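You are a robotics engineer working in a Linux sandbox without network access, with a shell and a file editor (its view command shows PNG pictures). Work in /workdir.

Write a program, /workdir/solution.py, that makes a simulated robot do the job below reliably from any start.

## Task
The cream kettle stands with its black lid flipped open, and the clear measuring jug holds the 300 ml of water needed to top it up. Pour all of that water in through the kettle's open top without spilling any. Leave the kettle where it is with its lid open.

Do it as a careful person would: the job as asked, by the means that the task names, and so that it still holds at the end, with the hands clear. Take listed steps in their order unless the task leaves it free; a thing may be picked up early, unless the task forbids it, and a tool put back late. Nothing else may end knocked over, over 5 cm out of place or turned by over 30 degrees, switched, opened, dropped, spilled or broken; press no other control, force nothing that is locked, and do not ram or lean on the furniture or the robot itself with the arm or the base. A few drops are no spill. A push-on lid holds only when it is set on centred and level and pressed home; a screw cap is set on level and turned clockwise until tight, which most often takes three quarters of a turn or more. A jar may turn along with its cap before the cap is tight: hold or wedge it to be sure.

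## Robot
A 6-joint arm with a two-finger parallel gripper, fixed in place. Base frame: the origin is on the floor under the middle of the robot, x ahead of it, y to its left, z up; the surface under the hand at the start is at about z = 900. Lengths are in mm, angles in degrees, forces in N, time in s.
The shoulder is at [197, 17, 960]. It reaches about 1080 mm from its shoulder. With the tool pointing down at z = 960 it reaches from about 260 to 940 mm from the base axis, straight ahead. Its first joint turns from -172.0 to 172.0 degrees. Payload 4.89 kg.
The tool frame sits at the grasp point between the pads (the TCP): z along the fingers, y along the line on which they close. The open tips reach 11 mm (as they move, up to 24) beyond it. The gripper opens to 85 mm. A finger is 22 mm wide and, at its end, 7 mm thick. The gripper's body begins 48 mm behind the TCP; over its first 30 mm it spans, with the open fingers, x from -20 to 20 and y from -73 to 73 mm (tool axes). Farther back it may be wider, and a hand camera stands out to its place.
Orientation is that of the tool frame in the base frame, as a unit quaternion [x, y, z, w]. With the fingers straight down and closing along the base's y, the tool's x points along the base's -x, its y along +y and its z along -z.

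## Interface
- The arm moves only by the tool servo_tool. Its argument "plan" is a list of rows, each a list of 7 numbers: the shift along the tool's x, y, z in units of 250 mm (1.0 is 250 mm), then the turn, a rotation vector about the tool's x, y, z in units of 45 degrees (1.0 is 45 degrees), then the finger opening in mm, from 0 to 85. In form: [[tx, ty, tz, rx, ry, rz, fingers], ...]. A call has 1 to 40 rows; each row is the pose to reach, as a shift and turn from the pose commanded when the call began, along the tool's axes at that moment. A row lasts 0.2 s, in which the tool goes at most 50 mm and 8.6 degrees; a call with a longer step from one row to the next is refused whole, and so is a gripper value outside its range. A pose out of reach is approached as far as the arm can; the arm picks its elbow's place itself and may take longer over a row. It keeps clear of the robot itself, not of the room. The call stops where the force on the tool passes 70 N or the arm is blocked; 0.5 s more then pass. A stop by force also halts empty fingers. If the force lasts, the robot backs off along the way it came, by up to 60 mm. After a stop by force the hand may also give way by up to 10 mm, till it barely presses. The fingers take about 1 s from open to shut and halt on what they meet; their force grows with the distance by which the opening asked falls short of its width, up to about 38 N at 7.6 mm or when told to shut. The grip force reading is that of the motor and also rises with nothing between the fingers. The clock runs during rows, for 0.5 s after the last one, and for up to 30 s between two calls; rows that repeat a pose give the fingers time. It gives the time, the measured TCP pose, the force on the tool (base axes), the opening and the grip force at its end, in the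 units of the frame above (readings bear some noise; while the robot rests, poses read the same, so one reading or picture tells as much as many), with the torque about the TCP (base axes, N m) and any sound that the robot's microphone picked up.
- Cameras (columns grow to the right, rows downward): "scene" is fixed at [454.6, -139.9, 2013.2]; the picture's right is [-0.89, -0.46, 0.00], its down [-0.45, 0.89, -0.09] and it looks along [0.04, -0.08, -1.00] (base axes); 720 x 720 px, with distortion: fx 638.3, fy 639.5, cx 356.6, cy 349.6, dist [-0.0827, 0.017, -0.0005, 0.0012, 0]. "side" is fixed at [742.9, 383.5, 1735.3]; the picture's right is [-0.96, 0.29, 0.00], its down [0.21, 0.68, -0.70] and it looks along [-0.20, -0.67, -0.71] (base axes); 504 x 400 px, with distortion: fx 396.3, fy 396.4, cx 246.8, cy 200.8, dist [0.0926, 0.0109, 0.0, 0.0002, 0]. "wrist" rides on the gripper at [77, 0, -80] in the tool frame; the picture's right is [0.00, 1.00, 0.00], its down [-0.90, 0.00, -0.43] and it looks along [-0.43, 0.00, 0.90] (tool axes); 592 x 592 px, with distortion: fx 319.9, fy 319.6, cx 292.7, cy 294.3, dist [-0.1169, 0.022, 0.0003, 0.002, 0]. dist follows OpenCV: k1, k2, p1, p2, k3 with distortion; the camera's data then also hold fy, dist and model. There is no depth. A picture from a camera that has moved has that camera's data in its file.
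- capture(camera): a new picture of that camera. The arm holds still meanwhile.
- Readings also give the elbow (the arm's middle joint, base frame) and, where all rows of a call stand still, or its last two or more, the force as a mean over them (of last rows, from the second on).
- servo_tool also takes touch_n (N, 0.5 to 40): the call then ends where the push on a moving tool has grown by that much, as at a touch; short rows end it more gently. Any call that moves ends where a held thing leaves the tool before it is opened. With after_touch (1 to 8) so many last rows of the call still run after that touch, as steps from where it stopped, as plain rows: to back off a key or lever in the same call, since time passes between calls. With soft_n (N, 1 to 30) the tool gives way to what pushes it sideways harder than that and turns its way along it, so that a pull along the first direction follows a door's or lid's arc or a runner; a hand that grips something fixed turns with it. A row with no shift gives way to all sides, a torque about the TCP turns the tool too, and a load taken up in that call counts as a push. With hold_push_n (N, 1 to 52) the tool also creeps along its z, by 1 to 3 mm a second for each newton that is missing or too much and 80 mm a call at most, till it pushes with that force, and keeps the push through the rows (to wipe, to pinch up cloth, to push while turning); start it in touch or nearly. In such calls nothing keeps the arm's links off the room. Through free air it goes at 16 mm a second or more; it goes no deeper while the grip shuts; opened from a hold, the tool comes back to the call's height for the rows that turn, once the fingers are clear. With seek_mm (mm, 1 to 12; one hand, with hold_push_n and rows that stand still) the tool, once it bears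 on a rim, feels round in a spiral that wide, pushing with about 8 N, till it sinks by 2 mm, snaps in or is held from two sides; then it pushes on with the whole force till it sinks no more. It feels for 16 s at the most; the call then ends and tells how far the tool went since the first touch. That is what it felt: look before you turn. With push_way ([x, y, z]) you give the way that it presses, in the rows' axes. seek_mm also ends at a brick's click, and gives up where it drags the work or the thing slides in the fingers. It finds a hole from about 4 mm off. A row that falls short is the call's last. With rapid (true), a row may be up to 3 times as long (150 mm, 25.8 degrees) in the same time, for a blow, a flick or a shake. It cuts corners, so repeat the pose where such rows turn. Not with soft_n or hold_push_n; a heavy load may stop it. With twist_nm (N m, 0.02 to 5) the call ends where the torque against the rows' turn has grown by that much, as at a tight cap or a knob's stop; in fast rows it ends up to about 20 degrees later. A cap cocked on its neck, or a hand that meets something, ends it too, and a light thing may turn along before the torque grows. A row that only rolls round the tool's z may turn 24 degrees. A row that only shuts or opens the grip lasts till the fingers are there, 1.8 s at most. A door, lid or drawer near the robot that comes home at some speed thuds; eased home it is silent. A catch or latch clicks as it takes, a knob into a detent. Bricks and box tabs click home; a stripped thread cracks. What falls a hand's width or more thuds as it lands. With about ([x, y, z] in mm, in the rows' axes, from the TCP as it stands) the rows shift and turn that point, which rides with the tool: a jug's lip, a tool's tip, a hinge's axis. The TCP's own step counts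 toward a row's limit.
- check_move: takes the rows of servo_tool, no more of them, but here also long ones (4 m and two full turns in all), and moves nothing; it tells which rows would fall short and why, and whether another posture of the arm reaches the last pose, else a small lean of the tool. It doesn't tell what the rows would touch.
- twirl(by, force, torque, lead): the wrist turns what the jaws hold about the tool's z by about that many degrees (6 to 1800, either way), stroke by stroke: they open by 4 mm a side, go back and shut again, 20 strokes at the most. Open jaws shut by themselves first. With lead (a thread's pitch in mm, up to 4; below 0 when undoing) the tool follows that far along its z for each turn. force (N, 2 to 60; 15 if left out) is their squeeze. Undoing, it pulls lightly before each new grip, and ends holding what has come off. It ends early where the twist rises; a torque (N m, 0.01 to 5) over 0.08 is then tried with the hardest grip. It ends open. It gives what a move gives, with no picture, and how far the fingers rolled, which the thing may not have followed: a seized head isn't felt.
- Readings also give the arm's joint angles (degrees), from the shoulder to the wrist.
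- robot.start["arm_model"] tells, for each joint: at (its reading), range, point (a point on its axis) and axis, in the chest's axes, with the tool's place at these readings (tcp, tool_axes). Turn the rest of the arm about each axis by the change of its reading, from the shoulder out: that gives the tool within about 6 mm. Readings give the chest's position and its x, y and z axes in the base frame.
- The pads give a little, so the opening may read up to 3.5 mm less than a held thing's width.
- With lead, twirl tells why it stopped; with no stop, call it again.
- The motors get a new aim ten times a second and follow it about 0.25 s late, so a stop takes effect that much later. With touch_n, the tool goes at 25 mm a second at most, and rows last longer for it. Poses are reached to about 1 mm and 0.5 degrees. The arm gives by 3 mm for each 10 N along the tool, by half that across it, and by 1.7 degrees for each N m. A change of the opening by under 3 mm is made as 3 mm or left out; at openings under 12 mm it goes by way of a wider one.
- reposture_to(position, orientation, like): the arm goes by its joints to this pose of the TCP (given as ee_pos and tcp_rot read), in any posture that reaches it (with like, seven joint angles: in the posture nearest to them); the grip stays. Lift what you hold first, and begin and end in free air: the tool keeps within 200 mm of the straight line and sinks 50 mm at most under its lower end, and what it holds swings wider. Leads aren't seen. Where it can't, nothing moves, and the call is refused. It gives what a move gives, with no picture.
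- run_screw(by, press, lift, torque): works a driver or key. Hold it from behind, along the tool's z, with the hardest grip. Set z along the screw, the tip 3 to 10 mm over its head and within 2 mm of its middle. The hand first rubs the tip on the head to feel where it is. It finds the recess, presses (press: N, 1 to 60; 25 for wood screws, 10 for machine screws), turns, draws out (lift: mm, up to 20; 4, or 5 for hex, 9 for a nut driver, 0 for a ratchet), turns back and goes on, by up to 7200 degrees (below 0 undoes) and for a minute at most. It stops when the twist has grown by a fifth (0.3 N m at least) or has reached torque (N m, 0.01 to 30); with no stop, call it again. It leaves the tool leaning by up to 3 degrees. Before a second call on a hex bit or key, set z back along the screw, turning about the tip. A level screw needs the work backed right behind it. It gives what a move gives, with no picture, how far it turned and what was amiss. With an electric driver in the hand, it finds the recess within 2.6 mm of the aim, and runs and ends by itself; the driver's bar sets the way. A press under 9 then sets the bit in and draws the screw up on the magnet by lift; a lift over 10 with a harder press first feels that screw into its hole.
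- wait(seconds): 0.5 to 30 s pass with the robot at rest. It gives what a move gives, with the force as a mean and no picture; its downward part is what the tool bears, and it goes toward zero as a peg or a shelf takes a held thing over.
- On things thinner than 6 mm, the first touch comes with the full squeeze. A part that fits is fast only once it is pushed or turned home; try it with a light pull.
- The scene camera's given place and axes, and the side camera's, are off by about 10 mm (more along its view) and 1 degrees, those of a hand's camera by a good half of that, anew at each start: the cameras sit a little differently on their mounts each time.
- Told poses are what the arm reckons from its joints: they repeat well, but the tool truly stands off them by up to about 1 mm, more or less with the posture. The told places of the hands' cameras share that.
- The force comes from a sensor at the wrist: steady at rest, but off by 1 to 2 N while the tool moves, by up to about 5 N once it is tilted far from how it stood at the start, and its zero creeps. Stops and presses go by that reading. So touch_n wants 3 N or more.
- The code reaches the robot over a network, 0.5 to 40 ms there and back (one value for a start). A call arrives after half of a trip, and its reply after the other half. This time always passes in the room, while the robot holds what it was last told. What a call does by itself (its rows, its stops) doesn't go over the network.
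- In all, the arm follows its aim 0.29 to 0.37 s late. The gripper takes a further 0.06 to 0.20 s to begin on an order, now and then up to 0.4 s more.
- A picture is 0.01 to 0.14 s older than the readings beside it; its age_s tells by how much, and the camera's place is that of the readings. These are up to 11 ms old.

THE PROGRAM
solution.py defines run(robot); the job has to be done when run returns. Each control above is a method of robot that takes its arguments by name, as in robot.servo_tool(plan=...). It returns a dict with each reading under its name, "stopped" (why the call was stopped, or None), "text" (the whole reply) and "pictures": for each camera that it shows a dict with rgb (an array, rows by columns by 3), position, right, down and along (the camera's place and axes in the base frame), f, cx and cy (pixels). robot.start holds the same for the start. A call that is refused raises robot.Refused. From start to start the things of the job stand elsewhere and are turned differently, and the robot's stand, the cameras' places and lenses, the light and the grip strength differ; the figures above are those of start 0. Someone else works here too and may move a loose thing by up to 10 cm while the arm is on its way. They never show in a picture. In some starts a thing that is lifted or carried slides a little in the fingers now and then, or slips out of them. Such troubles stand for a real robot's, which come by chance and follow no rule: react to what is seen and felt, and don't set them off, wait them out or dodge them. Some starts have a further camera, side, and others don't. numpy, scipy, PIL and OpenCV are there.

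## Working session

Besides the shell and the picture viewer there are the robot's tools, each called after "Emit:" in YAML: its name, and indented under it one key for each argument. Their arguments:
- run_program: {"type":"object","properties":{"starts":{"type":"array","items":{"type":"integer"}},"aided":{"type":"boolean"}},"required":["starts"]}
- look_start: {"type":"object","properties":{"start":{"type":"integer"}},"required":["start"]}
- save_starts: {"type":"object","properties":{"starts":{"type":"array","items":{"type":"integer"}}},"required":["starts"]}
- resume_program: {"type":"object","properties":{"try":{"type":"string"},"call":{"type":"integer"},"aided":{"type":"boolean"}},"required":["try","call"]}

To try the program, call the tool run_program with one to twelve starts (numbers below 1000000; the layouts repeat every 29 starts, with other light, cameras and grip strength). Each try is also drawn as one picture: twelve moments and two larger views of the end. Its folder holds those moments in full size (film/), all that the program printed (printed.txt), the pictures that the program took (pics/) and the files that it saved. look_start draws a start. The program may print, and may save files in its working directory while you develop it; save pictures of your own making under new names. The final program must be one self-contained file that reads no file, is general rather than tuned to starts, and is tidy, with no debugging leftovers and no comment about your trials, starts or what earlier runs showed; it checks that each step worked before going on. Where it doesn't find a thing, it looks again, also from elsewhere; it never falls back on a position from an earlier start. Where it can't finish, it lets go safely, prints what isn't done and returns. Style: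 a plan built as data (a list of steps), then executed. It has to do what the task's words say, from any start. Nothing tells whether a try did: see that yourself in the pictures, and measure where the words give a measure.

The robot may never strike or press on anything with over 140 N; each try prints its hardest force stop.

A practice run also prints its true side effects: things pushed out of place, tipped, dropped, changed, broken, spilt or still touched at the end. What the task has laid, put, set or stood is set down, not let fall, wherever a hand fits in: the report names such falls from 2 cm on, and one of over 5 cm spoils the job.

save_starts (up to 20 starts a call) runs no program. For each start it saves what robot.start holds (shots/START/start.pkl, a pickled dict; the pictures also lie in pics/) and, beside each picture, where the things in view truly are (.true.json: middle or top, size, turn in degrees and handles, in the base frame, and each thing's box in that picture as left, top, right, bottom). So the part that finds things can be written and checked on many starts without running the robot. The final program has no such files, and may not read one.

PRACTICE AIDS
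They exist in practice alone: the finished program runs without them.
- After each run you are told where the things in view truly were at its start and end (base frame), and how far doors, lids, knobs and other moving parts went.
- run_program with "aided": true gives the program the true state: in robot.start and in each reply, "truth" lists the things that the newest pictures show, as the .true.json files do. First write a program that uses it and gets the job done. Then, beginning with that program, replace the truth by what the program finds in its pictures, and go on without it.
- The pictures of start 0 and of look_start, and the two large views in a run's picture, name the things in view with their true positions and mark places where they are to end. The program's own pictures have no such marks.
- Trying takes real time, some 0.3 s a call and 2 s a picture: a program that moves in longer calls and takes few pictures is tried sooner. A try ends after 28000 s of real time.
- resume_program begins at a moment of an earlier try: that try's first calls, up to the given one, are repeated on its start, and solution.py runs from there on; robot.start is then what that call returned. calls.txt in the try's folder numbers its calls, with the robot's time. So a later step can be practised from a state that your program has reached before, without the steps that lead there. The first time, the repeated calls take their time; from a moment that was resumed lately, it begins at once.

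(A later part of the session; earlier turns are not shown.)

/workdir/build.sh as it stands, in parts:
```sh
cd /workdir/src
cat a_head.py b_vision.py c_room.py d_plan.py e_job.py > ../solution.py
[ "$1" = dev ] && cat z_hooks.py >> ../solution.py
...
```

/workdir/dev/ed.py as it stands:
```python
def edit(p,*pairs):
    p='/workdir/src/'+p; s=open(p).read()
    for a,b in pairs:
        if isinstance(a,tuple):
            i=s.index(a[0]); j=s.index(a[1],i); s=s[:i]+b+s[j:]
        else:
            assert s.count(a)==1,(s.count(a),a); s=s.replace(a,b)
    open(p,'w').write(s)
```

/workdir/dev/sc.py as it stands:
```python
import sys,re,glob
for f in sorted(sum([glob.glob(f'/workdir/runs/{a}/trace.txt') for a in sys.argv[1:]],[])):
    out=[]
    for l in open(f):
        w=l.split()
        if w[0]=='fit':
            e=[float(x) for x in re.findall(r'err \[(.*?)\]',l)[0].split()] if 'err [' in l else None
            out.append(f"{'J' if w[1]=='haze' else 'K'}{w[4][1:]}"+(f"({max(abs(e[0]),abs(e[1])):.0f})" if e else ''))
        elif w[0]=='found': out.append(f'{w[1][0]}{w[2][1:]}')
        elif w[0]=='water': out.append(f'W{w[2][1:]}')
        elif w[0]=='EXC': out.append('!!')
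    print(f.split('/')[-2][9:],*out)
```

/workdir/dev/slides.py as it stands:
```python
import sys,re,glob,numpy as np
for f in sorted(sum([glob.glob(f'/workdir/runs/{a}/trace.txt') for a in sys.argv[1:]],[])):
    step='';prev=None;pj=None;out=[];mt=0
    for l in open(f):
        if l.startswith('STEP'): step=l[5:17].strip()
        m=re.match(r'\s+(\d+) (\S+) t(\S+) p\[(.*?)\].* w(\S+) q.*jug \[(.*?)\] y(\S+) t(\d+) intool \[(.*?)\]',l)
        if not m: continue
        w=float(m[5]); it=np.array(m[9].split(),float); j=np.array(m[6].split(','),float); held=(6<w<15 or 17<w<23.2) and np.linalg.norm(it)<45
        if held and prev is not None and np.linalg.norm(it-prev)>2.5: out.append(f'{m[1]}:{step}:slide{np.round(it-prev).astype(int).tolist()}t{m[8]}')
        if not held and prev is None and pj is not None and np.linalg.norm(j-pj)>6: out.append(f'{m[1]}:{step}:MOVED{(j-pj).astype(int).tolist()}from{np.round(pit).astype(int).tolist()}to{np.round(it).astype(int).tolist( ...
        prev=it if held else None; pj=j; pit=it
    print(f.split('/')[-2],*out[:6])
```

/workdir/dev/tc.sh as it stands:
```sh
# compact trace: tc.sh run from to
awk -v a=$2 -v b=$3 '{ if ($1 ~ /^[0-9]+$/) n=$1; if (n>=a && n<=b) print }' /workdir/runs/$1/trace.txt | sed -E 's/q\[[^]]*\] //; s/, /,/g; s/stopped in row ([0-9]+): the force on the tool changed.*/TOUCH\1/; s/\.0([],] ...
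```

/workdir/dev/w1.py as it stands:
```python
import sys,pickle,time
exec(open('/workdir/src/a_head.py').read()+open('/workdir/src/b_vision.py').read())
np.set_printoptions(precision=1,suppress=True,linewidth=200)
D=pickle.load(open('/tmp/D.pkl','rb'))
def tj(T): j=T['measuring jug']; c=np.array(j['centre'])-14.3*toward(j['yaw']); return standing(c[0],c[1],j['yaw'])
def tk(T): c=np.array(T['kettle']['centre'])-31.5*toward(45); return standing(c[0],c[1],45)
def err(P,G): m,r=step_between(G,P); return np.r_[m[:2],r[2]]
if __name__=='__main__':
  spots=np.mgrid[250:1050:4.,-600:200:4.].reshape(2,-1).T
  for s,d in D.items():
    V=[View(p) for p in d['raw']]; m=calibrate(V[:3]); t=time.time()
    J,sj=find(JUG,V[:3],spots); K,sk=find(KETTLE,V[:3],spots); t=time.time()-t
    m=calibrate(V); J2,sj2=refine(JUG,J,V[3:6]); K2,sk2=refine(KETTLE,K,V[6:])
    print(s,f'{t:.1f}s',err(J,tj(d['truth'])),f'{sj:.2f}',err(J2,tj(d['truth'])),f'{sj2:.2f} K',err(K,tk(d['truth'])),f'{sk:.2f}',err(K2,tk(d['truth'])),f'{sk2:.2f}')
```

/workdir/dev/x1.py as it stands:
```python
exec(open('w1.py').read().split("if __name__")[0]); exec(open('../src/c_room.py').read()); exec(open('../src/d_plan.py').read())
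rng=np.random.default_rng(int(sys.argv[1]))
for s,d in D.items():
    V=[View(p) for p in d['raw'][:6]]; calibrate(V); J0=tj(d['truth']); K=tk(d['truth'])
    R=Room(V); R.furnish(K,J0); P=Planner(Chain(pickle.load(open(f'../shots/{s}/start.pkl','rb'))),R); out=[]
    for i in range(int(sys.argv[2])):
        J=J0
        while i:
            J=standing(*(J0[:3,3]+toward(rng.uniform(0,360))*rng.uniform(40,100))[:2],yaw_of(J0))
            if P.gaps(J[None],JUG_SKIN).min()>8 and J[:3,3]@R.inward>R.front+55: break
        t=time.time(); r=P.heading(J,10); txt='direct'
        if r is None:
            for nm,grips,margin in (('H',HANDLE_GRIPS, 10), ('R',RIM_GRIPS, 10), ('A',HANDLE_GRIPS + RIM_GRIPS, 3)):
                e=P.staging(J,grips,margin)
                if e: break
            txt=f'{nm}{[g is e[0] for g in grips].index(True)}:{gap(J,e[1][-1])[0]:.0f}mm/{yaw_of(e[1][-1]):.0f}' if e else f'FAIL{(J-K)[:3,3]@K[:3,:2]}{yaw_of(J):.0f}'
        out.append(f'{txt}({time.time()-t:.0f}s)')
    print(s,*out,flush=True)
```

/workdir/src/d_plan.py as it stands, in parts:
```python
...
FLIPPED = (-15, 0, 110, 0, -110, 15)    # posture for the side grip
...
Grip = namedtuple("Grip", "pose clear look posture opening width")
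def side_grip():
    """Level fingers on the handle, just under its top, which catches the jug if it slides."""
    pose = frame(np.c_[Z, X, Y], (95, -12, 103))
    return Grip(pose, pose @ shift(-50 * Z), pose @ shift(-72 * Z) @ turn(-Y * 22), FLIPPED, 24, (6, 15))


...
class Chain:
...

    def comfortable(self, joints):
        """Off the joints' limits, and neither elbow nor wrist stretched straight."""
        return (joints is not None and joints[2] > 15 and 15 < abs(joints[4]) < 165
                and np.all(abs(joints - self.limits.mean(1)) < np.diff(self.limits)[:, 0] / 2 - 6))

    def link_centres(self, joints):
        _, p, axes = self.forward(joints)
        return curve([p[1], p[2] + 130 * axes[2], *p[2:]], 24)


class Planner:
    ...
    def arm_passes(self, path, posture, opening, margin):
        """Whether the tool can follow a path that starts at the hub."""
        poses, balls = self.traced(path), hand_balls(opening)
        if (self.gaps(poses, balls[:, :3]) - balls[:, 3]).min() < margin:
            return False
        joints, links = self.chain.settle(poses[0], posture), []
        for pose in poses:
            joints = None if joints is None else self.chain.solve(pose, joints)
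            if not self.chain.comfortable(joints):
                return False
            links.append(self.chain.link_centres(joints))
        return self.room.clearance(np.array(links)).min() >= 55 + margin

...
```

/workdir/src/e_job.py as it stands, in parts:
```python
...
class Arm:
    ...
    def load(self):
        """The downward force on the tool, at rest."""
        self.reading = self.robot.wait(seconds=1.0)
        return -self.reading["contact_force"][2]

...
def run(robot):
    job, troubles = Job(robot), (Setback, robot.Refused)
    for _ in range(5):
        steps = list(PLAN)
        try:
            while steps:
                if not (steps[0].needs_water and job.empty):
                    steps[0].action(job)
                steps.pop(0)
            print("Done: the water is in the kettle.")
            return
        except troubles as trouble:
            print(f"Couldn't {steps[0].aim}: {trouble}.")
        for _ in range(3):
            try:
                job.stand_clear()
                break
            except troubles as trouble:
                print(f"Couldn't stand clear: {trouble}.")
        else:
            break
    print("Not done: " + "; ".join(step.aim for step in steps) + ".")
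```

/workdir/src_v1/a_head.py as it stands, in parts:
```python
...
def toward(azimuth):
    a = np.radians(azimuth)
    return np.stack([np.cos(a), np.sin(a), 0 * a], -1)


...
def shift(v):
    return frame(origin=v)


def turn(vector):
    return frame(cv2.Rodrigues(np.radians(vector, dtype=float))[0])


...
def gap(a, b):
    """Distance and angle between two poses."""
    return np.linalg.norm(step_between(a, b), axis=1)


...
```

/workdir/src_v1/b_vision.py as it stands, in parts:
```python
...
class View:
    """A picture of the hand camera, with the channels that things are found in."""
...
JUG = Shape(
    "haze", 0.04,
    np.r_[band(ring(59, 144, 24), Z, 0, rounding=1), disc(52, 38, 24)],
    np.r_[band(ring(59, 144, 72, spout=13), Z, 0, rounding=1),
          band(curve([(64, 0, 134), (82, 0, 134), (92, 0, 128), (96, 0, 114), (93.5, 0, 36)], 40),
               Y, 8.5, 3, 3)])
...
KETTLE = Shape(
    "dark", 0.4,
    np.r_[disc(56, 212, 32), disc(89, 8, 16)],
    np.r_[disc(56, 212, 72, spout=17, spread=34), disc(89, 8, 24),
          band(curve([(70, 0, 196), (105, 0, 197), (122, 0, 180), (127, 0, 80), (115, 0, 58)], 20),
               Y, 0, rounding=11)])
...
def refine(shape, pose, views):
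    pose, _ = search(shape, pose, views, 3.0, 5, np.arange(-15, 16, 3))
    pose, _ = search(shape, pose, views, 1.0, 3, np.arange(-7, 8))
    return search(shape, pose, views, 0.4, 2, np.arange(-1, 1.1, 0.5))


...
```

Emit:
run_program:
  starts: [102,109,104,112]
  aided: true

```text
start 102: the program ran to its end; ended at 293 s after 91 calls; force stops 0; side effects: none; picture: runs/014_start102/film.png
truly, at the start (base frame, mm): measuring jug middle [538.0, -263.0, 972.0], turned -112.0 degrees; kettle middle [777.0, -142.0, 1014.0], turned 45.0 degrees; mug middle [281.0, -256.0, 947.0], turned -165.0 degrees
truly, at the end (base frame, mm): measuring jug middle [532.0, -261.0, 972.0], turned -110.0 degrees; kettle middle [777.0, -142.0, 1014.0], turned 45.0 degrees; mug middle [465.0, -73.0, 947.0], turned -115.0 degrees; mug middle [373.0, -165.0, 947.0], turned -140.0 degrees; kettle lid middle [792.0, -126.0, 1172.0], turned to 81.8 degrees (shut 0.0, open 82.0)
truly, parts that move: kettle lid turns from 0 (shut) to 82 (open) degrees: 82 at the start, 81.8 to 82 on the way, 81.8 at the end; toaster browning dial turns from 0 (shut) to 250 (open) degrees: 100 at the start, 100 to 100 on the way, 100 at the end; toaster lever slides from 0 (shut) to 76 (open) mm: -0 at the start, -0 to -0 on the way, -0 at the end; toaster cancel button slides from 0 (shut) to 2 (open) mm: -0 at the start, -0 to -0 on the way, -0 at the end
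Done: the water is in the kettle.

start 109: the program ran to its end; ended at 293 s after 90 calls; force stops 0; side effects: none; picture: runs/014_start109/film.png
truly, at the start (base frame, mm): measuring jug middle [681.0, -207.0, 972.0], turned 135.0 degrees; kettle middle [846.0, -307.0, 1014.0], turned 45.0 degrees
truly, at the end (base frame, mm): measuring jug middle [677.0, -208.0, 972.0], turned 138.0 degrees; kettle middle [846.0, -307.0, 1014.0], turned 45.0 degrees
truly, parts that move: kettle lid turns from 0 (shut) to 82 (open) degrees: 82 at the start, 81.8 to 82 on the way, 81.8 at the end; toaster lever slides from 0 (shut) to 76 (open) mm: -0 at the start, -0 to -0 on the way, -0 at the end; toaster browning dial turns from 0 (shut) to 250 (open) degrees: 100 at the start, 100 to 100 on the way, 100 at the end; toaster cancel button slides from 0 (shut) to 2 (open) mm: -0 at the start, -0 to -0 on the way, -0 at the end; kettle switch turns from 0 (shut) to 14 (open) degrees: 0 at the start, 0 to 0 on the way, 0 at the end
Done: the water is in the kettle.

start 104: the program ran to its end; ended at 273 s after 93 calls; force stops 0; side effects: none; picture: runs/014_start104/film.png
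truly, at the start (base frame, mm): measuring jug middle [708.0, -4.0, 972.0], turned -47.0 degrees; kettle middle [832.0, -222.0, 1014.0], turned 45.0 degrees
truly, at the end (base frame, mm): measuring jug middle [711.0, -5.0, 972.0], turned -48.0 degrees; kettle middle [832.0, -222.0, 1014.0], turned 45.0 degrees; mug middle [520.0, -152.0, 947.0], turned -115.0 degrees
truly, parts that move: kettle lid turns from 0 (shut) to 82 (open) degrees: 82 at the start, 81.8 to 82 on the way, 81.8 at the end; toaster browning dial turns from 0 (shut) to 250 (open) degrees: 100 at the start, 100 to 100 on the way, 100 at the end; toaster lever slides from 0 (shut) to 76 (open) mm: -0 at the start, -0 to -0 on the way, -0 at the end; toaster cancel button slides from 0 (shut) to 2 (open) mm: -0 at the start, -0 to -0 on the way, -0 at the end; kettle switch turns from 0 (shut) to 14 (open) degrees: 0 at the start, 0 to 0 on the way, 0 at the end; microwave power dial turns from 0 (shut) to 180 (open) degrees: 180 at the start, 180 to 180 on the way, 180 at the end; microwave timer dial turns from 0 (shut) to 300 (open) degrees: 0 at the start, 0 to 0 on the way, 0 at the end
Done: the water is in the kettle.

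start 112: the program ran to its end; ended at 340 s after 120 calls; force stops 0; side effects: none; picture: runs/014_start112/film.png
truly, at the start (base frame, mm): measuring jug middle [608.0, 133.0, 972.0], turned -63.0 degrees; kettle middle [821.0, -140.0, 1014.0], turned 45.0 degrees
truly, at the end (base frame, mm): measuring jug middle [612.0, 134.0, 972.0], turned -62.0 degrees; kettle middle [821.0, -140.0, 1014.0], turned 45.0 degrees; mug middle [509.0, -70.0, 947.0], turned -115.0 degrees; mug middle [416.0, -161.0, 947.0], turned -140.0 degrees
truly, parts that move: kettle lid turns from 0 (shut) to 82 (open) degrees: 82 at the start, 81.8 to 82 on the way, 81.8 at the end; toaster browning dial turns from 0 (shut) to 250 (open) degrees: 100 at the start, 100 to 100 on the way, 100 at the end; toaster cancel button slides from 0 (shut) to 2 (open) mm: -0 at the start, -0 to -0 on the way, -0 at the end; toaster lever slides from 0 (shut) to 76 (open) mm: -0 at the start, -0 to -0 on the way, -0 at the end; microwave power dial turns from 0 (shut) to 180 (open) degrees: 180 at the start, 180 to 180 on the way, 180 at the end; kettle switch turns from 0 (shut) to 14 (open) degrees: 0 at the start, 0 to 0 on the way, 0 at the end
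Couldn't take the jug by its handle: there is no room to take the jug.
Done: the water is in the kettle.
```

```bash
cd /workdir; python dev/sc.py '014*'; python dev/slides.py '014*'; sh dev/tc.sh 014_start112 17 31 | cut -c1-150 | sed -E 's/M\[[^]]*\] //'; sh dev/tc.sh 014_start102 21 27 | cut -c1-150 | sed -E 's/M\[[^]]*\] //'
```

```text
102 k.50 j.20 J.32(1) j.32 k.52 J.27(1) J.32(2) J.20(1) K.34(1) K.34(1) J.21(1) W.20 J.28(1) J.33(1)
104 k.56 j.29 J.30(1) j.30 k.57 J.44(2) J.35(2) J.23(1) K.32(4) K.33(4) J.28(4) W.21 J.28(1) J.29(2)
109 k.51 j.22 J.33(1) j.33 k.52 J.30(2) J.29(1) J.16(3) K.32(2) K.29(2) J.16(8) W.04 J.28(0) J.29(1)
112 k.52 j.32 J.38(1) j.38 k.53 J.21(3) J.35(1) !! k.53 j.31 J.38(1) j.38 k.53 J.37(1) J.34(1) J.29(1) K.32(4) K.36(4) J.24(2) W.11 J.34(1) J.25(2)
014_start102 23:swivel the j:MOVED[20, 55, 0]from[71, 9, 52]to[71, 10, 52] 24:swivel the j:MOVED[96, 191, 0]from[71, 10, 52]to[71, 10, 52] 25:swivel the j:MOVED[28, 56, 0]from[71, 10, 52]to[71, 10, 52] 53:pour the wat:slide[0, 0, -5]t47 81:swivel the j:MOVED[-11, -42, 0]from[72, 8, 52]to[72, 7, 52] 82:swivel the j:MOVED[-90, -189, 0]from[72, 7, 52]to[72, 7, 52]
014_start104 23:swivel the j:MOVED[-22, -3, 0]from[-72, 7, 53]to[-72, 8, 52] 39:take the jug:slide[0, 3, 0]t0 49:pour the wat:slide[0, 0, -6]t95 84:swivel the j:MOVED[22, 1, 0]from[74, -5, 53]to[75, -4, 52] 85:swivel the j:MOVED[6, 5, 0]from[75, -4, 52]to[75, -5, 52]
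014_start109 23:swivel the j:MOVED[87, 91, 1]from[73, 8, 52]to[73, 8, 50] 24:swivel the j:MOVED[-2, -24, 1]from[73, 8, 50]to[73, 8, 49] 59:set the jug:slide[0, 0, 3]t7 81:swivel the j:MOVED[-2, 24, 0]from[74, -7, 51]to[74, -6, 50] 82:swivel the j:MOVED[-81, -89, 0]from[74, -6, 50]to[74, -7, 50]
014_start112 23:swivel the j:MOVED[-18, -5, 0]from[76, -3, 52]to[76, -3, 51] 24:swivel the j:MOVED[0, -24, -1]from[76, -3, 51]to[76, -4, 51] 88:set the jug:slide[0, -1, -6]t3 111:swivel the j:MOVED[20, 0, 0]from[74, -6, 53]to[74, -5, 52] 112:swivel the j:MOVED[4, 34, 0]from[74, -5, 52]to[74, -6, 52]
  17 servo12 t51.5 p[622.2,149.1,1085.3] F[0.3,0,0.6] w25.7 jug [608,133,972] y-63.0 t0 intool [ 80.  -42.7 104.7] 
  fit haze 1 score 0.21 moved [-2.1  0.6  0.5] err [-2.8  0.8  0.5]
  19 servo7 t53.8 p[657.8,136.2,1085.2] F[0.1,0.3,0.4] w25.7 jug [608,133,972] y-63.0 t0 intool [ 75.7  -4.5 104.8] 
  20 wait0 t55.3 p[657.7,136.2,1085.2] F[-0.2,0.2,0.2] w25.7 jug [608,133,972] y-63.0 t0 intool [ 75.7  -4.6 104.8] 
  21 servo10 t58.6 p[657.6,136.3,1032.4] F[0,-0.2,0.2] w25.7 jug [608,133,972] y-63.0 t0 intool [75.5 -4.5 52. ] 
  22 servo5 t60.9 p[657,136.3,1034.2] F[-1.5,-0.5,4.9] w4.3 jug [609,135,974] y-66.0 t1 intool [76.1 -3.3 51.7] 
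  23 servo40 t69.5 p[606,84.8,1034.3] F[-0.2,1.7,4.1] w4.1 jug [591,130,974] y-138.0 t1 intool [75.8 -3.4 50.7] 
  24 servo8 t71.8 p[605.7,60.2,1033.7] F[0.1,2.1,4.6] w4.3 jug [591,106,973] y-139.0 t1 intool [75.6 -4.2 50.9] 
  25 servo5 t74.3 p[605.6,60.2,1033.7] F[0.3,0.3,0.3] w25.9 jug [591,105,972] y-138.0 t0 intool [75.6 -5.3 52.8] 
  26 servo10 t77.0 p[605.9,58.9,1085.3] F[0.3,0,0.2] w25.9 jug [591,105,972] y-138.0 t0 intool [ 75.3  -2.5 105.3] 
  27 servo5 t79.2 p[606,58.9,1085.3] F[0.3,-0.2,0.1] w0.0 jug [591,105,972] y-138.0 t0 intool [ 75.4  -2.5 105.3] 
  28 servo8 t81.5 p[609.9,98.3,1084.9] F[0.1,-0.4,0.1] w25.9 jug [591,105,972] y-138.0 t0 intool [ 82.1 -41.5 104.9] 
  fit haze 1 score 0.35 moved [ 0.4  1.8 -3. ] err [-0.7  0.3 -0.5]
  30 servo9 t84.2 p[610.3,97.2,1150.2] F[0,-0.1,-0.1] w25.9 jug [591,105,972] y-138.0 t0 intool [ 82.4 -40.4 170.2] 
STEP take the jug by its handle
EXC Setback('there is no room to take the jug')
  31 servo2 t85.2 p[610.3,97.3,1150.2] F[-0.1,-0.1,-0.1] w25.9 jug [591,105,972] y-138.0 t0 intool [ 82.4 -40.5 170.2] 
  21 servo10 t64.8 p[488.5,-269.2,1032.8] F[-0.2,-0.7,0.3] w25.9 jug [538,-263,972] y-112.0 t0 intool [70.4  4.5 52.8] 
  22 servo5 t67.1 p[489.2,-269.3,1035.5] F[0.7,-0.1,5.1] w5.1 jug [535,-264,974] y-112.0 t2 intool [71.2  9.2 52.4] 
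  23 servo40 t75.7 p[511.4,-193.4,1036] F[-2.2,-2.5,8.2] w5.1 jug [555,-209,974] y-137.0 t2 intool [71.1 10.3 52.5] 
  24 servo40 t84.3 p[607.7,-1.7,1035.5] F[-1.9,-3,7.4] w5.1 jug [651,-18,974] y-138.0 t2 intool [71.1 10.3 52.1] 
  25 servo26 t90.1 p[636.3,55,1035.5] F[-2.8,-2.9,8.9] w5.1 jug [679,38,974] y-139.0 t2 intool [71.1 10.4 51.9] 
  26 servo5 t92.5 p[636.2,54.7,1035.4] F[-0.1,-1.1,-1] w25.9 jug [678,38,972] y-139.0 t0 intool [70.1 12.2 55.7] 
  27 servo10 t95.2 p[636.2,56.9,1084.4] F[0.4,-0.4,-0.3] w25.9 jug [678,38,972] y-139.0 t0 intool [ 72.3  11.  104.6] 
```

```bash
cd /workdir/dev && python - <<'E'
from ed import edit
edit('d_plan.py',
('''    return Grip(pose, pose @ shift(-50 * Z), pose @ shift(-72 * Z) @ turn(-Y * 22), FLIPPED, 24, (6, 15))
''','''    look = pose @ shift(25 * X - 65 * Z) @ turn(-Y * 25)
    return Grip(pose, pose @ shift(-50 * Z), look, FLIPPED, 24, (6, 15))
'''),
(('    def comfortable','    def link_centres'),'''    def comfortable(self, joints, slack):
        """So many degrees off the joints' limits, and off a straight elbow or wrist."""
        low, high = self.limits.T
        return (joints is not None and joints[2] > 10 + slack and abs(abs(joints[4]) - 90) < 80 - slack
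                and np.all((low + slack < joints) & (joints < high - slack)))

'''),
('self.chain.comfortable(joints)','self.chain.comfortable(joints, 2 + margin / 2)'),
)
edit('e_job.py',('for _ in range(5):','for _ in range(8):'))
E
sed -i 's/held=(6<w<15 or 17<w<23.2) and np.linalg.norm(it)<45/held=((6<w<15 or 17<w<23.2) and np.linalg.norm(it)<45) or 2<w<7/' slides.py
timeout 500 python x1.py 2 2; cd ..; sh build.sh dev; rm -rf __pycache__
```

```text
0 H1:85mm/-115(0s) H0:42mm/-115(0s)
11 H0:42mm/-115(0s) H0:67mm/-115(0s)
13 H0:67mm/-115(0s) H0:150mm/-115(0s)
15 H0:379mm/-115(1s) H0:342mm/-115(1s)
2 H0:108mm/-115(0s) H0:60mm/-115(0s)
20 H1:85mm/-115(0s) H1:60mm/-115(0s)
22 H1:162mm/-115(0s) H1:120mm/-115(0s)
25 H0:0mm/-115(0s) H0:30mm/-115(0s)
26 H0:30mm/-115(0s) H0:42mm/-115(0s)
27 A1:67mm/-115(2s) H1:108mm/-115(0s)
5 H0:85mm/-115(0s) H0:42mm/-115(0s)
6 H0:60mm/-115(0s) H0:0mm/-115(0s)
968 ../solution.py
```

Emit:
run_program:
  starts: [112,113,114,115,116,117,118,119,120,121,122,123]
  aided: true

```text
start 112: the program ran to its end; ended at 253 s after 87 calls; force stops 0; side effects: none; picture: runs/015_start112/film.png
truly, at the start (base frame, mm): measuring jug middle [608.0, 133.0, 972.0], turned -63.0 degrees; kettle middle [821.0, -140.0, 1014.0], turned 45.0 degrees
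truly, at the end (base frame, mm): measuring jug middle [606.0, 134.0, 972.0], turned -62.0 degrees; kettle middle [821.0, -140.0, 1014.0], turned 45.0 degrees; mug middle [509.0, -70.0, 947.0], turned -115.0 degrees; mug middle [416.0, -161.0, 947.0], turned -140.0 degrees
truly, parts that move: kettle lid turns from 0 (shut) to 82 (open) degrees: 82 at the start, 81.8 to 82 on the way, 81.8 at the end; toaster browning dial turns from 0 (shut) to 250 (open) degrees: 100 at the start, 100 to 100 on the way, 100 at the end; toaster cancel button slides from 0 (shut) to 2 (open) mm: -0 at the start, -0 to -0 on the way, -0 at the end; toaster lever slides from 0 (shut) to 76 (open) mm: -0 at the start, -0 to -0 on the way, -0 at the end; kettle switch turns from 0 (shut) to 14 (open) degrees: 0 at the start, 0 to 0 on the way, 0 at the end
Done: the water is in the kettle.

start 113: the program ran to its end; ended at 263 s after 89 calls; force stops 0; side effects: none; picture: runs/015_start113/film.png
truly, at the start (base frame, mm): measuring jug middle [746.0, 102.0, 972.0], turned -49.0 degrees; kettle middle [867.0, -123.0, 1014.0], turned 45.0 degrees
truly, at the end (base frame, mm): measuring jug middle [747.0, 103.0, 972.0], turned -49.0 degrees; kettle middle [867.0, -123.0, 1014.0], turned 45.0 degrees; mug middle [555.0, -54.0, 947.0], turned -115.0 degrees; mug middle [463.0, -146.0, 947.0], turned -140.0 degrees
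truly, parts that move: kettle lid turns from 0 (shut) to 82 (open) degrees: 82 at the start, 81.8 to 82 on the way, 81.8 at the end; toaster browning dial turns from 0 (shut) to 250 (open) degrees: 100 at the start, 100 to 100 on the way, 100 at the end; toaster lever slides from 0 (shut) to 76 (open) mm: -0 at the start, -0 to -0 on the way, -0 at the end; toaster cancel button slides from 0 (shut) to 2 (open) mm: -0 at the start, -0 to -0 on the way, -0 at the end; microwave power dial turns from 0 (shut) to 180 (open) degrees: 180 at the start, 180 to 180 on the way, 180 at the end; microwave timer dial turns from 0 (shut) to 300 (open) degrees: 0 at the start, 0 to 0 on the way, 0 at the end; kettle switch turns from 0 (shut) to 14 (open) degrees: 0 at the start, 0 to 0 on the way, 0 at the end
Done: the water is in the kettle.

start 114: the program ran to its end; ended at 270 s after 89 calls; force stops 0; side effects: none; picture: runs/015_start114/film.png
truly, at the start (base frame, mm): measuring jug middle [589.0, 50.0, 972.0], turned 170.0 degrees; kettle middle [739.0, -129.0, 1014.0], turned 45.0 degrees; mug middle [427.0, -59.0, 947.0], turned -115.0 degrees; mug middle [335.0, -151.0, 947.0], turned -140.0 degrees; kettle lid middle [754.0, -113.0, 1172.0], turned to 82.0 degrees (shut 0.0, open 82.0)
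truly, at the end (base frame, mm): measuring jug middle [590.0, 53.0, 972.0], turned 170.0 degrees; kettle middle [739.0, -129.0, 1014.0], turned 45.0 degrees; mug middle [427.0, -59.0, 947.0], turned -115.0 degrees; kettle lid middle [754.0, -113.0, 1172.0], turned to 81.8 degrees (shut 0.0, open 82.0); mug middle [335.0, -151.0, 947.0], turned -140.0 degrees
truly, parts that move: kettle lid turns from 0 (shut) to 82 (open) degrees: 82 at the start, 81.8 to 82 on the way, 81.8 at the end; toaster lever slides from 0 (shut) to 76 (open) mm: -0 at the start, -0 to -0 on the way, -0 at the end; toaster browning dial turns from 0 (shut) to 250 (open) degrees: 100 at the start, 100 to 100 on the way, 100 at the end; toaster cancel button slides from 0 (shut) to 2 (open) mm: -0 at the start, -0 to -0 on the way, -0 at the end; kettle switch turns from 0 (shut) to 14 (open) degrees: 0 at the start, 0 to 0 on the way, 0 at the end
Done: the water is in the kettle.

start 115: the program ran to its end; ended at 292 s after 95 calls; force stops 0; side effects: none; picture: runs/015_start115/film.png
truly, at the start (base frame, mm): measuring jug middle [670.0, 3.0, 972.0], turned 133.0 degrees; kettle middle [809.0, -252.0, 1014.0], turned 45.0 degrees
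truly, at the end (base frame, mm): measuring jug middle [671.0, 2.0, 972.0], turned 133.0 degrees; kettle middle [809.0, -252.0, 1014.0], turned 45.0 degrees; mug middle [497.0, -182.0, 947.0], turned -115.0 degrees
truly, parts that move: kettle lid turns from 0 (shut) to 82 (open) degrees: 82 at the start, 81.8 to 82 on the way, 81.8 at the end; toaster browning dial turns from 0 (shut) to 250 (open) degrees: 100 at the start, 100 to 100 on the way, 100 at the end; toaster lever slides from 0 (shut) to 76 (open) mm: -0 at the start, -0 to -0 on the way, -0 at the end; toaster cancel button slides from 0 (shut) to 2 (open) mm: -0 at the start, -0 to -0 on the way, -0 at the end; kettle switch turns from 0 (shut) to 14 (open) degrees: 0 at the start, 0 to 0 on the way, 0 at the end; microwave timer dial turns from 0 (shut) to 300 (open) degrees: 0 at the start, 0 to 0 on the way, 0 at the end
Done: the water is in the kettle.

start 116: the program ran to its end; ended at 308 s after 96 calls; force stops 0; side effects: none; picture: runs/015_start116/film.png
truly, at the start (base frame, mm): measuring jug middle [671.0, -26.0, 972.0], turned 52.0 degrees; kettle middle [794.0, -196.0, 1014.0], turned 45.0 degrees; mug middle [482.0, -127.0, 947.0], turned -115.0 degrees
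truly, at the end (base frame, mm): measuring jug middle [667.0, -29.0, 972.0], turned 52.0 degrees; kettle middle [794.0, -196.0, 1014.0], turned 45.0 degrees; mug middle [482.0, -127.0, 947.0], turned -115.0 degrees
truly, parts that move: kettle lid turns from 0 (shut) to 82 (open) degrees: 82 at the start, 81.8 to 82 on the way, 81.8 at the end; toaster lever slides from 0 (shut) to 76 (open) mm: -0 at the start, -0 to -0 on the way, -0 at the end; toaster browning dial turns from 0 (shut) to 250 (open) degrees: 100 at the start, 100 to 100 on the way, 100 at the end; toaster cancel button slides from 0 (shut) to 2 (open) mm: -0 at the start, -0 to -0 on the way, -0 at the end; kettle switch turns from 0 (shut) to 14 (open) degrees: 0 at the start, 0 to 0 on the way, 0 at the end; microwave power dial turns from 0 (shut) to 180 (open) degrees: 180 at the start, 180 to 180 on the way, 180 at the end; microwave timer dial turns from 0 (shut) to 300 (open) degrees: 0 at the start, 0 to 0 on the way, 0 at the end
Done: the water is in the kettle.

start 117: the program ran to its end; ended at 282 s after 89 calls; force stops 0; side effects: none; picture: runs/015_start117/film.png
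truly, at the start (base frame, mm): measuring jug middle [569.0, -23.0, 972.0], turned 139.0 degrees; kettle middle [724.0, -196.0, 1014.0], turned 45.0 degrees; mug middle [412.0, -126.0, 947.0], turned -115.0 degrees; kettle lid middle [739.0, -180.0, 1172.0], turned to 82.0 degrees (shut 0.0, open 82.0); mug middle [320.0, -218.0, 947.0], turned -140.0 degrees
truly, at the end (base frame, mm): measuring jug middle [568.0, -26.0, 972.0], turned 138.0 degrees; kettle middle [724.0, -196.0, 1014.0], turned 45.0 degrees; mug middle [412.0, -126.0, 947.0], turned -115.0 degrees; kettle lid middle [739.0, -180.0, 1172.0], turned to 81.8 degrees (shut 0.0, open 82.0)
truly, parts that move: kettle lid turns from 0 (shut) to 82 (open) degrees: 82 at the start, 81.8 to 82 on the way, 81.8 at the end; toaster lever slides from 0 (shut) to 76 (open) mm: -0 at the start, -0 to -0 on the way, -0 at the end; toaster browning dial turns from 0 (shut) to 250 (open) degrees: 100 at the start, 100 to 100 on the way, 100 at the end; toaster cancel button slides from 0 (shut) to 2 (open) mm: -0 at the start, -0 to -0 on the way, -0 at the end; kettle switch turns from 0 (shut) to 14 (open) degrees: 0 at the start, 0 to 0 on the way, 0 at the end
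Done: the water is in the kettle.

start 118: the program ran to its end; ended at 270 s after 91 calls; force stops 0; side effects: none; picture: runs/015_start118/film.png
truly, at the start (base frame, mm): measuring jug middle [594.0, 122.0, 972.0], turned -44.0 degrees; kettle middle [831.0, -88.0, 1014.0], turned 45.0 degrees
truly, at the end (base frame, mm): measuring jug middle [596.0, 125.0, 972.0], turned -45.0 degrees; kettle middle [831.0, -88.0, 1014.0], turned 45.0 degrees; mug middle [519.0, -18.0, 947.0], turned -115.0 degrees; mug middle [427.0, -111.0, 947.0], turned -140.0 degrees
truly, parts that move: kettle lid turns from 0 (shut) to 82 (open) degrees: 82 at the start, 81.8 to 82 on the way, 81.8 at the end; toaster browning dial turns from 0 (shut) to 250 (open) degrees: 100 at the start, 100 to 100 on the way, 100 at the end; toaster lever slides from 0 (shut) to 76 (open) mm: -0 at the start, -0 to -0 on the way, -0 at the end; toaster cancel button slides from 0 (shut) to 2 (open) mm: -0 at the start, -0 to -0 on the way, -0 at the end; kettle switch turns from 0 (shut) to 14 (open) degrees: 0 at the start, 0 to 0 on the way, 0 at the end; microwave timer dial turns from 0 (shut) to 300 (open) degrees: 0 at the start, 0 to 0 on the way, 0 at the end; microwave power dial turns from 0 (shut) to 180 (open) degrees: 180 at the start, 180 to 180 on the way, 180 at the end
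Done: the water is in the kettle.

start 119: the program ran to its end; ended at 278 s after 89 calls; force stops 0; side effects: none; picture: runs/015_start119/film.png
truly, at the start (base frame, mm): measuring jug middle [691.0, -51.0, 972.0], turned -35.0 degrees; kettle middle [845.0, -235.0, 1014.0], turned 45.0 degrees
truly, at the end (base frame, mm): measuring jug middle [690.0, -50.0, 972.0], turned -35.0 degrees; kettle middle [845.0, -235.0, 1014.0], turned 45.0 degrees; mug middle [533.0, -166.0, 947.0], turned -115.0 degrees
truly, parts that move: kettle lid turns from 0 (shut) to 82 (open) degrees: 82 at the start, 81.8 to 82 on the way, 81.8 at the end; toaster browning dial turns from 0 (shut) to 250 (open) degrees: 100 at the start, 100 to 100 on the way, 100 at the end; toaster lever slides from 0 (shut) to 76 (open) mm: -0 at the start, -0 to -0 on the way, -0 at the end; toaster cancel button slides from 0 (shut) to 2 (open) mm: -0 at the start, -0 to -0 on the way, -0 at the end; kettle switch turns from 0 (shut) to 14 (open) degrees: 0 at the start, 0 to 0 on the way, 0 at the end
Done: the water is in the kettle.

start 120: the program ran to its end; ended at 170 s after 57 calls; force stops 0; side effects: none; picture: runs/015_start120/film.png
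truly, at the start (base frame, mm): measuring jug middle [647.0, 20.0, 972.0], turned -114.0 degrees; kettle middle [851.0, -241.0, 1014.0], turned 45.0 degrees
truly, at the end (base frame, mm): measuring jug middle [649.0, 18.0, 972.0], turned -101.0 degrees; kettle middle [851.0, -241.0, 1014.0], turned 45.0 degrees; mug middle [538.0, -170.0, 947.0], turned -115.0 degrees
truly, parts that move: kettle lid turns from 0 (shut) to 82 (open) degrees: 82 at the start, 81.8 to 82 on the way, 81.8 at the end; toaster browning dial turns from 0 (shut) to 250 (open) degrees: 100 at the start, 100 to 100 on the way, 100 at the end; toaster cancel button slides from 0 (shut) to 2 (open) mm: -0 at the start, -0 to -0 on the way, -0 at the end; toaster lever slides from 0 (shut) to 76 (open) mm: -0 at the start, -0 to -0 on the way, -0 at the end; kettle switch turns from 0 (shut) to 14 (open) degrees: 0 at the start, 0 to 0 on the way, 0 at the end
Done: the water is in the kettle.

start 121: the program ran to its end; ended at 318 s after 105 calls; force stops 0; side effects: none; picture: runs/015_start121/film.png
truly, at the start (base frame, mm): measuring jug middle [669.0, -49.0, 972.0], turned -65.0 degrees; kettle middle [823.0, -213.0, 1014.0], turned 45.0 degrees; mug middle [511.0, -143.0, 947.0], turned -115.0 degrees
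truly, at the end (base frame, mm): measuring jug middle [670.0, -50.0, 972.0], turned -65.0 degrees; kettle middle [823.0, -213.0, 1014.0], turned 45.0 degrees; mug middle [511.0, -143.0, 947.0], turned -115.0 degrees
truly, parts that move: kettle lid turns from 0 (shut) to 82 (open) degrees: 82 at the start, 81.9 to 82 on the way, 81.9 at the end; toaster browning dial turns from 0 (shut) to 250 (open) degrees: 100 at the start, 100 to 100 on the way, 100 at the end; toaster lever slides from 0 (shut) to 76 (open) mm: -0 at the start, -0 to -0 on the way, -0 at the end; toaster cancel button slides from 0 (shut) to 2 (open) mm: -0 at the start, -0 to -0 on the way, -0 at the end; kettle switch turns from 0 (shut) to 14 (open) degrees: 0 at the start, 0 to 0 on the way, 0 at the end
Couldn't set the jug down: the jug came along with the hand.
Done: the water is in the kettle.

start 122: the program ran to its end; ended at 170 s after 55 calls; force stops 0; side effects: none; picture: runs/015_start122/film.png
truly, at the start (base frame, mm): measuring jug middle [603.0, -57.0, 972.0], turned -135.0 degrees; kettle middle [811.0, -271.0, 1014.0], turned 45.0 degrees; mug middle [315.0, -385.0, 947.0], turned -165.0 degrees
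truly, at the end (base frame, mm): measuring jug middle [604.0, -55.0, 972.0], turned -135.0 degrees; kettle middle [811.0, -271.0, 1014.0], turned 45.0 degrees; mug middle [499.0, -202.0, 947.0], turned -115.0 degrees
truly, parts that move: kettle lid turns from 0 (shut) to 82 (open) degrees: 82 at the start, 81.8 to 82 on the way, 81.8 at the end; toaster browning dial turns from 0 (shut) to 250 (open) degrees: 100 at the start, 100 to 100 on the way, 100 at the end; toaster lever slides from 0 (shut) to 76 (open) mm: -0 at the start, -0 to -0 on the way, -0 at the end; toaster cancel button slides from 0 (shut) to 2 (open) mm: -0 at the start, -0 to -0 on the way, -0 at the end; kettle switch turns from 0 (shut) to 14 (open) degrees: 0 at the start, 0 to 0 on the way, 0 at the end
Done: the water is in the kettle.

start 123: the program ran to its end; ended at 204 s after 71 calls; force stops 0; side effects: none; picture: runs/015_start123/film.png
truly, at the start (base frame, mm): measuring jug middle [685.0, 66.0, 972.0], turned -106.0 degrees; kettle middle [873.0, -188.0, 1014.0], turned 45.0 degrees; mug middle [469.0, -210.0, 947.0], turned -140.0 degrees; mug middle [561.0, -118.0, 947.0], turned -115.0 degrees
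truly, at the end (base frame, mm): measuring jug middle [683.0, 66.0, 972.0], turned -115.0 degrees; kettle middle [873.0, -188.0, 1014.0], turned 45.0 degrees; mug middle [561.0, -118.0, 947.0], turned -115.0 degrees; mug middle [469.0, -210.0, 947.0], turned -140.0 degrees
truly, parts that move: kettle lid turns from 0 (shut) to 82 (open) degrees: 82 at the start, 81.8 to 82 on the way, 81.8 at the end; toaster browning dial turns from 0 (shut) to 250 (open) degrees: 100 at the start, 100 to 100 on the way, 100 at the end; toaster lever slides from 0 (shut) to 76 (open) mm: -0 at the start, -0 to -0 on the way, -0 at the end; toaster cancel button slides from 0 (shut) to 2 (open) mm: -0 at the start, -0 to -0 on the way, -0 at the end; kettle switch turns from 0 (shut) to 14 (open) degrees: 0 at the start, 0 to 0 on the way, 0 at the end; microwave power dial turns from 0 (shut) to 180 (open) degrees: 180 at the start, 180 to 180 on the way, 180 at the end
Done: the water is in the kettle.
```

```bash
cd /workdir; python dev/sc.py '015*'; python dev/slides.py '015*' | cut -c1-260; sh dev/tc.sh 015_start121 36 74 | cut -c1-150 | sed -E 's/M\[[^]]*\] //' | grep -v wait0
```

```text
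112 k.52 j.32 J.38(1) j.38 k.52 J.45(2) J.36(2) J.30(2) K.31(2) K.35(2) J.30(0) W.15 J.37(1) J.46(1)
113 k.49 j.28 J.31(1) j.31 k.50 J.43(0) J.41(1) J.26(1) K.32(1) K.33(1) J.26(1) W.11 J.40(0) J.43(1)
114 k.53 j.30 J.32(3) j.32 k.53 J.31(2) J.25(2) J.28(1) K.33(1) K.36(1) J.29(1) W.12 J.28(1) J.30(2)
115 k.55 j.20 J.31(1) j.31 k.57 J.30(1) J.26(1) J.29(4) K.34(2) K.32(2) J.30(4) W.12 J.26(0) J.32(2)
116 k.55 j.30 J.36(3) j.36 k.54 J.25(3) J.28(1) J.23(4) K.31(2) K.31(3) J.25(4) W.13 J.31(0) J.25(3)
117 k.55 j.25 J.34(0) j.34 k.55 J.32(1) J.29(2) J.30(1) K.32(2) K.33(1) J.32(1) W.13 J.29(2) J.31(1)
118 k.49 j.30 J.34(2) j.34 k.49 J.42(2) J.36(1) J.24(0) K.33(2) K.34(2) J.26(0) W.15 J.37(1) J.42(2)
119 k.55 j.31 J.37(0) j.37 k.55 J.37(0) J.35(1) J.27(1) K.31(2) K.34(2) J.29(2) W.21 J.36(0) J.42(1)
120 k.55 j.29 J.35(2) j.35 k.56 J.28(1) K.33(1) K.35(1) J.30(2) W.13
121 k.54 j.23 J.31(2) j.31 k.55 J.35(1) J.45(1) J.25(1) K.26(2) K.27(2) !! k.54 j.29 J.35(2) j.35 k.55 W.13 J.47(1) J.36(2)
122 k.56 j.30 J.30(1) j.30 k.56 J.31(2) K.30(2) K.32(2) J.36(2) W.15
123 k.53 j.25 J.40(2) j.40 k.53 J.42(0) J.43(1) J.23(4) K.34(6) K.35(6) J.29(4) W.12
015_start112 53:pour the wat:slide[0, 0, 7]t4
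015_start113
015_start114
015_start115 49:pour the wat:slide[1, 0, -4]t95
015_start116 25:swivel the j:slide[-3, 0, 0]t0 44:bring the ju:slide[-2, 0, -2]t4 45:bring the ju:slide[1, 0, -3]t4 59:set the jug:slide[-1, 1, 11]t6 87:swivel the j:slide[3, 0, 0]t1
015_start117
015_start118
015_start119 48:pour the wat:slide[-1, 0, 3]t71 52:pour the wat:slide[0, -1, 3]t47
015_start120 36:pour the wat:slide[0, 0, 4]t38
015_start121 42:bring the ju:slide[0, 0, -11]t6
015_start122
015_start123 45:pour the wat:slide[-2, 0, -1]t37 48:pour the wat:slide[-2, -2, 0]t95 51:pour the wat:slide[2, 3, 0]t47
  36 servo15 t105.5 p[626.3,-35.2,1003.1] F[-2.8,-1.3,2.3] w24.1 jug [717,11,972] y-115.0 t0 intool [-23.1  -1.1  61.4] 
  38 servo9 t110.2 p[671.3,-57.3,1003] F[-2,0.1,0.8] w24.1 jug [717,11,972] y-115.0 t0 intool [-23.   -1.3  11.2] 
  39 servo5 t112.2 p[671.9,-56.9,1003.1] F[-2.1,-0.5,2.3] w10.4 jug [717,12,973] y-115.0 t0 intool [-23.1  -0.9  11.8] 
STEP lift and weigh the jug
  40 servo13 t115.5 p[671.4,-56.7,1032.7] F[-2.9,-0.5,-3.4] w10.0 jug [716,10,998] y-115.0 t3 intool [-23.7   0.5  11. ] 
STEP bring the jug to the kettle
  42 servo22 t122.1 p[671.6,-56.6,1214.6] F[-2.2,-0.5,-3.8] w9.6 jug [703,17,1179] y-113.0 t6 intool [-23.6   0.6  -0.4] 
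  43 servo19 t126.6 p[539.1,-138.2,1250.2] F[-2.5,-1,-2.4] w9.6 jug [588,-75,1215] y-127.0 t6 intool [-24.2  -0.1  -0.2] 
  fit dark 1 score 0.26 moved [ 2.4 -1.8 -1. ] err [ 2.4 -2.  -1.5]
STEP pour the water into the kettle
  46 servo25 t133.9 p[608,-334.6,1272.7] F[-3.3,-0.6,-2.7] w9.6 jug [634,-297,1198] y-127.0 t38 intool [-24.    0.1  -0. ] 
  47 servo15 t137.6 p[689.1,-348,1289.6] F[-3.2,-1,-3.3] w9.6 jug [707,-321,1209] y-126.0 t48 intool [-23.8   0.4   0.1] 
  48 servo40 t146.2 p[721.1,-310.7,1292.8] F[-2.3,-0.9,-1] w9.2 jug [716,-310,1206] y-121.0 t71 intool [-23.9  -0.2  -0.9] 
  49 servo40 t155.0 p[764.3,-260.2,1305.6] F[-2.4,-0.6,-0.2] w9.2 jug [736,-286,1227] y22.0 t95 intool [-23.4   0.2  -1.4] 
  50 servo17 t159.1 p[783.4,-236.6,1308.3] F[-2.8,-0.9,0] w9.2 jug [747,-273,1238] y39.0 t105 intool [-24.6   0.2  -1.2] 
  52 servo24 t169.1 p[689.4,-347.7,1289.6] F[-2.3,-0.6,0.2] w9.2 jug [707,-320,1209] y-127.0 t47 intool [-23.5   0.1  -2. ] 
  53 servo11 t171.9 p[608.1,-334.2,1273.1] F[-3.4,-0.9,-0.4] w9.2 jug [634,-297,1199] y-127.0 t37 intool [-23.7   0.6  -1.2] 
  54 servo25 t177.6 p[539.1,-138.1,1250] F[-2.9,-2.3,0.2] w9.2 jug [587,-74,1215] y-128.0 t6 intool [-24.   -0.2  -1.6] 
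  fit dark 1 score 0.27 moved [ 1.4 -1.4 -1. ] err [ 1.4 -1.6 -1.5]
STEP set the jug down
  57 servo19 t183.7 p[671.7,-56.8,1215] F[-3.3,-1,-0.1] w9.6 jug [703,16,1180] y-113.0 t6 intool [-24.    0.5  -0.5] 
  58 servo22 t188.8 p[671.7,-57.2,1033] F[-2.3,-1,-0.8] w9.6 jug [704,16,998] y-113.0 t7 intool [-24.   -0.3   0.2] 
  60 servo25 t193.8 p[672,-57.3,1012.9] F[-3.2,-0.8,0.1] w9.2 jug [704,16,978] y-113.0 t7 intool [-23.9  -0.3  -0.1] TOUCH15
  62 servo13 t196.9 p[671.8,-56.7,1011.1] F[-2.9,-0.6,0.1] w9.2 jug [704,17,978] y-113.0 t6 intool [-23.1  -0.5  -0. ] TOUCH5
  64 servo5 t200.5 p[671.7,-56.7,1011.6] F[-3,-0.9,1.4] w23.7 jug [707,17,972] y-130.0 t0 intool [-31.6  -3.  -20.1] 
  65 servo7 t202.5 p[672.5,-55.9,998.9] F[-2.7,-0.3,2.1] w23.7 jug [707,17,972] y-130.0 t0 intool [-18.9  -2.2 -20.5] 
  66 servo5 t204.2 p[672.4,-56,998.9] F[-2.4,-0.6,2] w23.7 jug [707,17,972] y-130.0 t0 intool [-18.9  -2.4 -20.5] 
  67 servo9 t206.7 p[627.3,-34.6,998.7] F[-2.4,-0.8,1.3] w23.7 jug [707,17,972] y-130.0 t0 intool [-18.7  -3.   29.4] 
  68 servo5 t208.7 p[627.6,-34.3,998.5] F[-2,0.2,3.5] w8.1 jug [704,15,973] y-128.0 t0 intool [-17.6   0.4  30.6] 
EXC Setback('the jug came along with the hand')
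  69 servo5 t210.8 p[627.2,-34.5,998.1] F[-2.6,-1.1,1.7] w24.4 jug [704,15,972] y-128.0 t0 intool [-18.3   0.7  31.2] 
  70 servo9 t213.3 p[582.1,-13.2,997.9] F[-1.9,-1,1.7] w24.4 jug [704,15,972] y-128.0 t0 intool [-18.5   0.2  81.1] 
  71 servo5 t215.3 p[582.1,-13.2,997.9] F[-1.9,-0.9,1.8] w0.0 jug [704,15,972] y-128.0 t0 intool [-18.5   0.2  81.1] 
  72 servo19 t219.8 p[581.9,-11.3,1150.2] F[-2.9,0.2,1.3] w24.1 jug [704,15,972] y-128.0 t0 intool [-170.8    0.8   81. ] 
  73 servo12 t222.9 p[429.5,62.4,1298.9] F[-2.4,-0.7,1.8] w24.1 jug [704,15,972] y-128.0 t0 intool [-320.7   -0.8  249.2] 
STEP find the jug and the kettle
  74 servo2 t224.7 p[429.5,62.4,1298.9] F[-2.3,-0.4,1.7] w85.1 jug [704,15,972] y-128.0 t0 intool [-320.7   -0.8  249.2] 
```

```bash
cd /workdir/dev && cat > x2.py <<'E'
# how often would a displaced thing be accepted by the one-picture check?
exec(open('w1.py').read().split("if __name__")[0])
import glob
rng=np.random.default_rng(0); res={}
for f in sorted(glob.glob('../runs/015*/log.pkl')):
    L=pickle.load(open(f,'rb'))
    for l in L:
        for ch,p0,p,s,cam in l.get('fits',[])[:1]:
            if l['step'][:4] not in ('brin','take','swiv'): continue
            v=View(l['pic']); v.pose=cam; sh=JUG if ch=='haze' else KETTLE
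            for d in (25,35,50,70,95):
                H=p@shift(toward(rng.uniform(0,360))*d); P,sc=refine(sh,H,[v]); g=gap(P,H)
                res.setdefault(l['step'][:4],[]).append([d,sc,*g,s])
for k,v in res.items():
    v=np.array(v); near=(v[:,2]<(16 if k=='brin' else 12))&(v[:,3]<(99 if k=='brin' else 10))
    print(k,len(v),'true min',v[:,4].min().round(2),'near:',[(int(a),round(b,2)) for a,b in sorted(v[near][:,:2].tolist(),key=lambda x:-x[1])[:8]])
E
python x2.py
```

```text
swiv 190 true min 0.25 near: [(35, 0.14), (25, 0.14), (50, 0.14), (25, 0.13), (95, 0.12), (95, 0.12), (95, 0.12), (70, 0.11)]
take 60 true min 0.23 near: [(50, 0.14), (50, 0.11), (35, 0.1), (25, 0.1), (50, 0.09), (95, 0.09), (35, 0.08), (70, 0.08)]
brin 60 true min 0.26 near: [(35, 0.16), (35, 0.15), (35, 0.13), (95, 0.12), (50, 0.12), (95, 0.11), (70, 0.1), (35, 0.09)]
```

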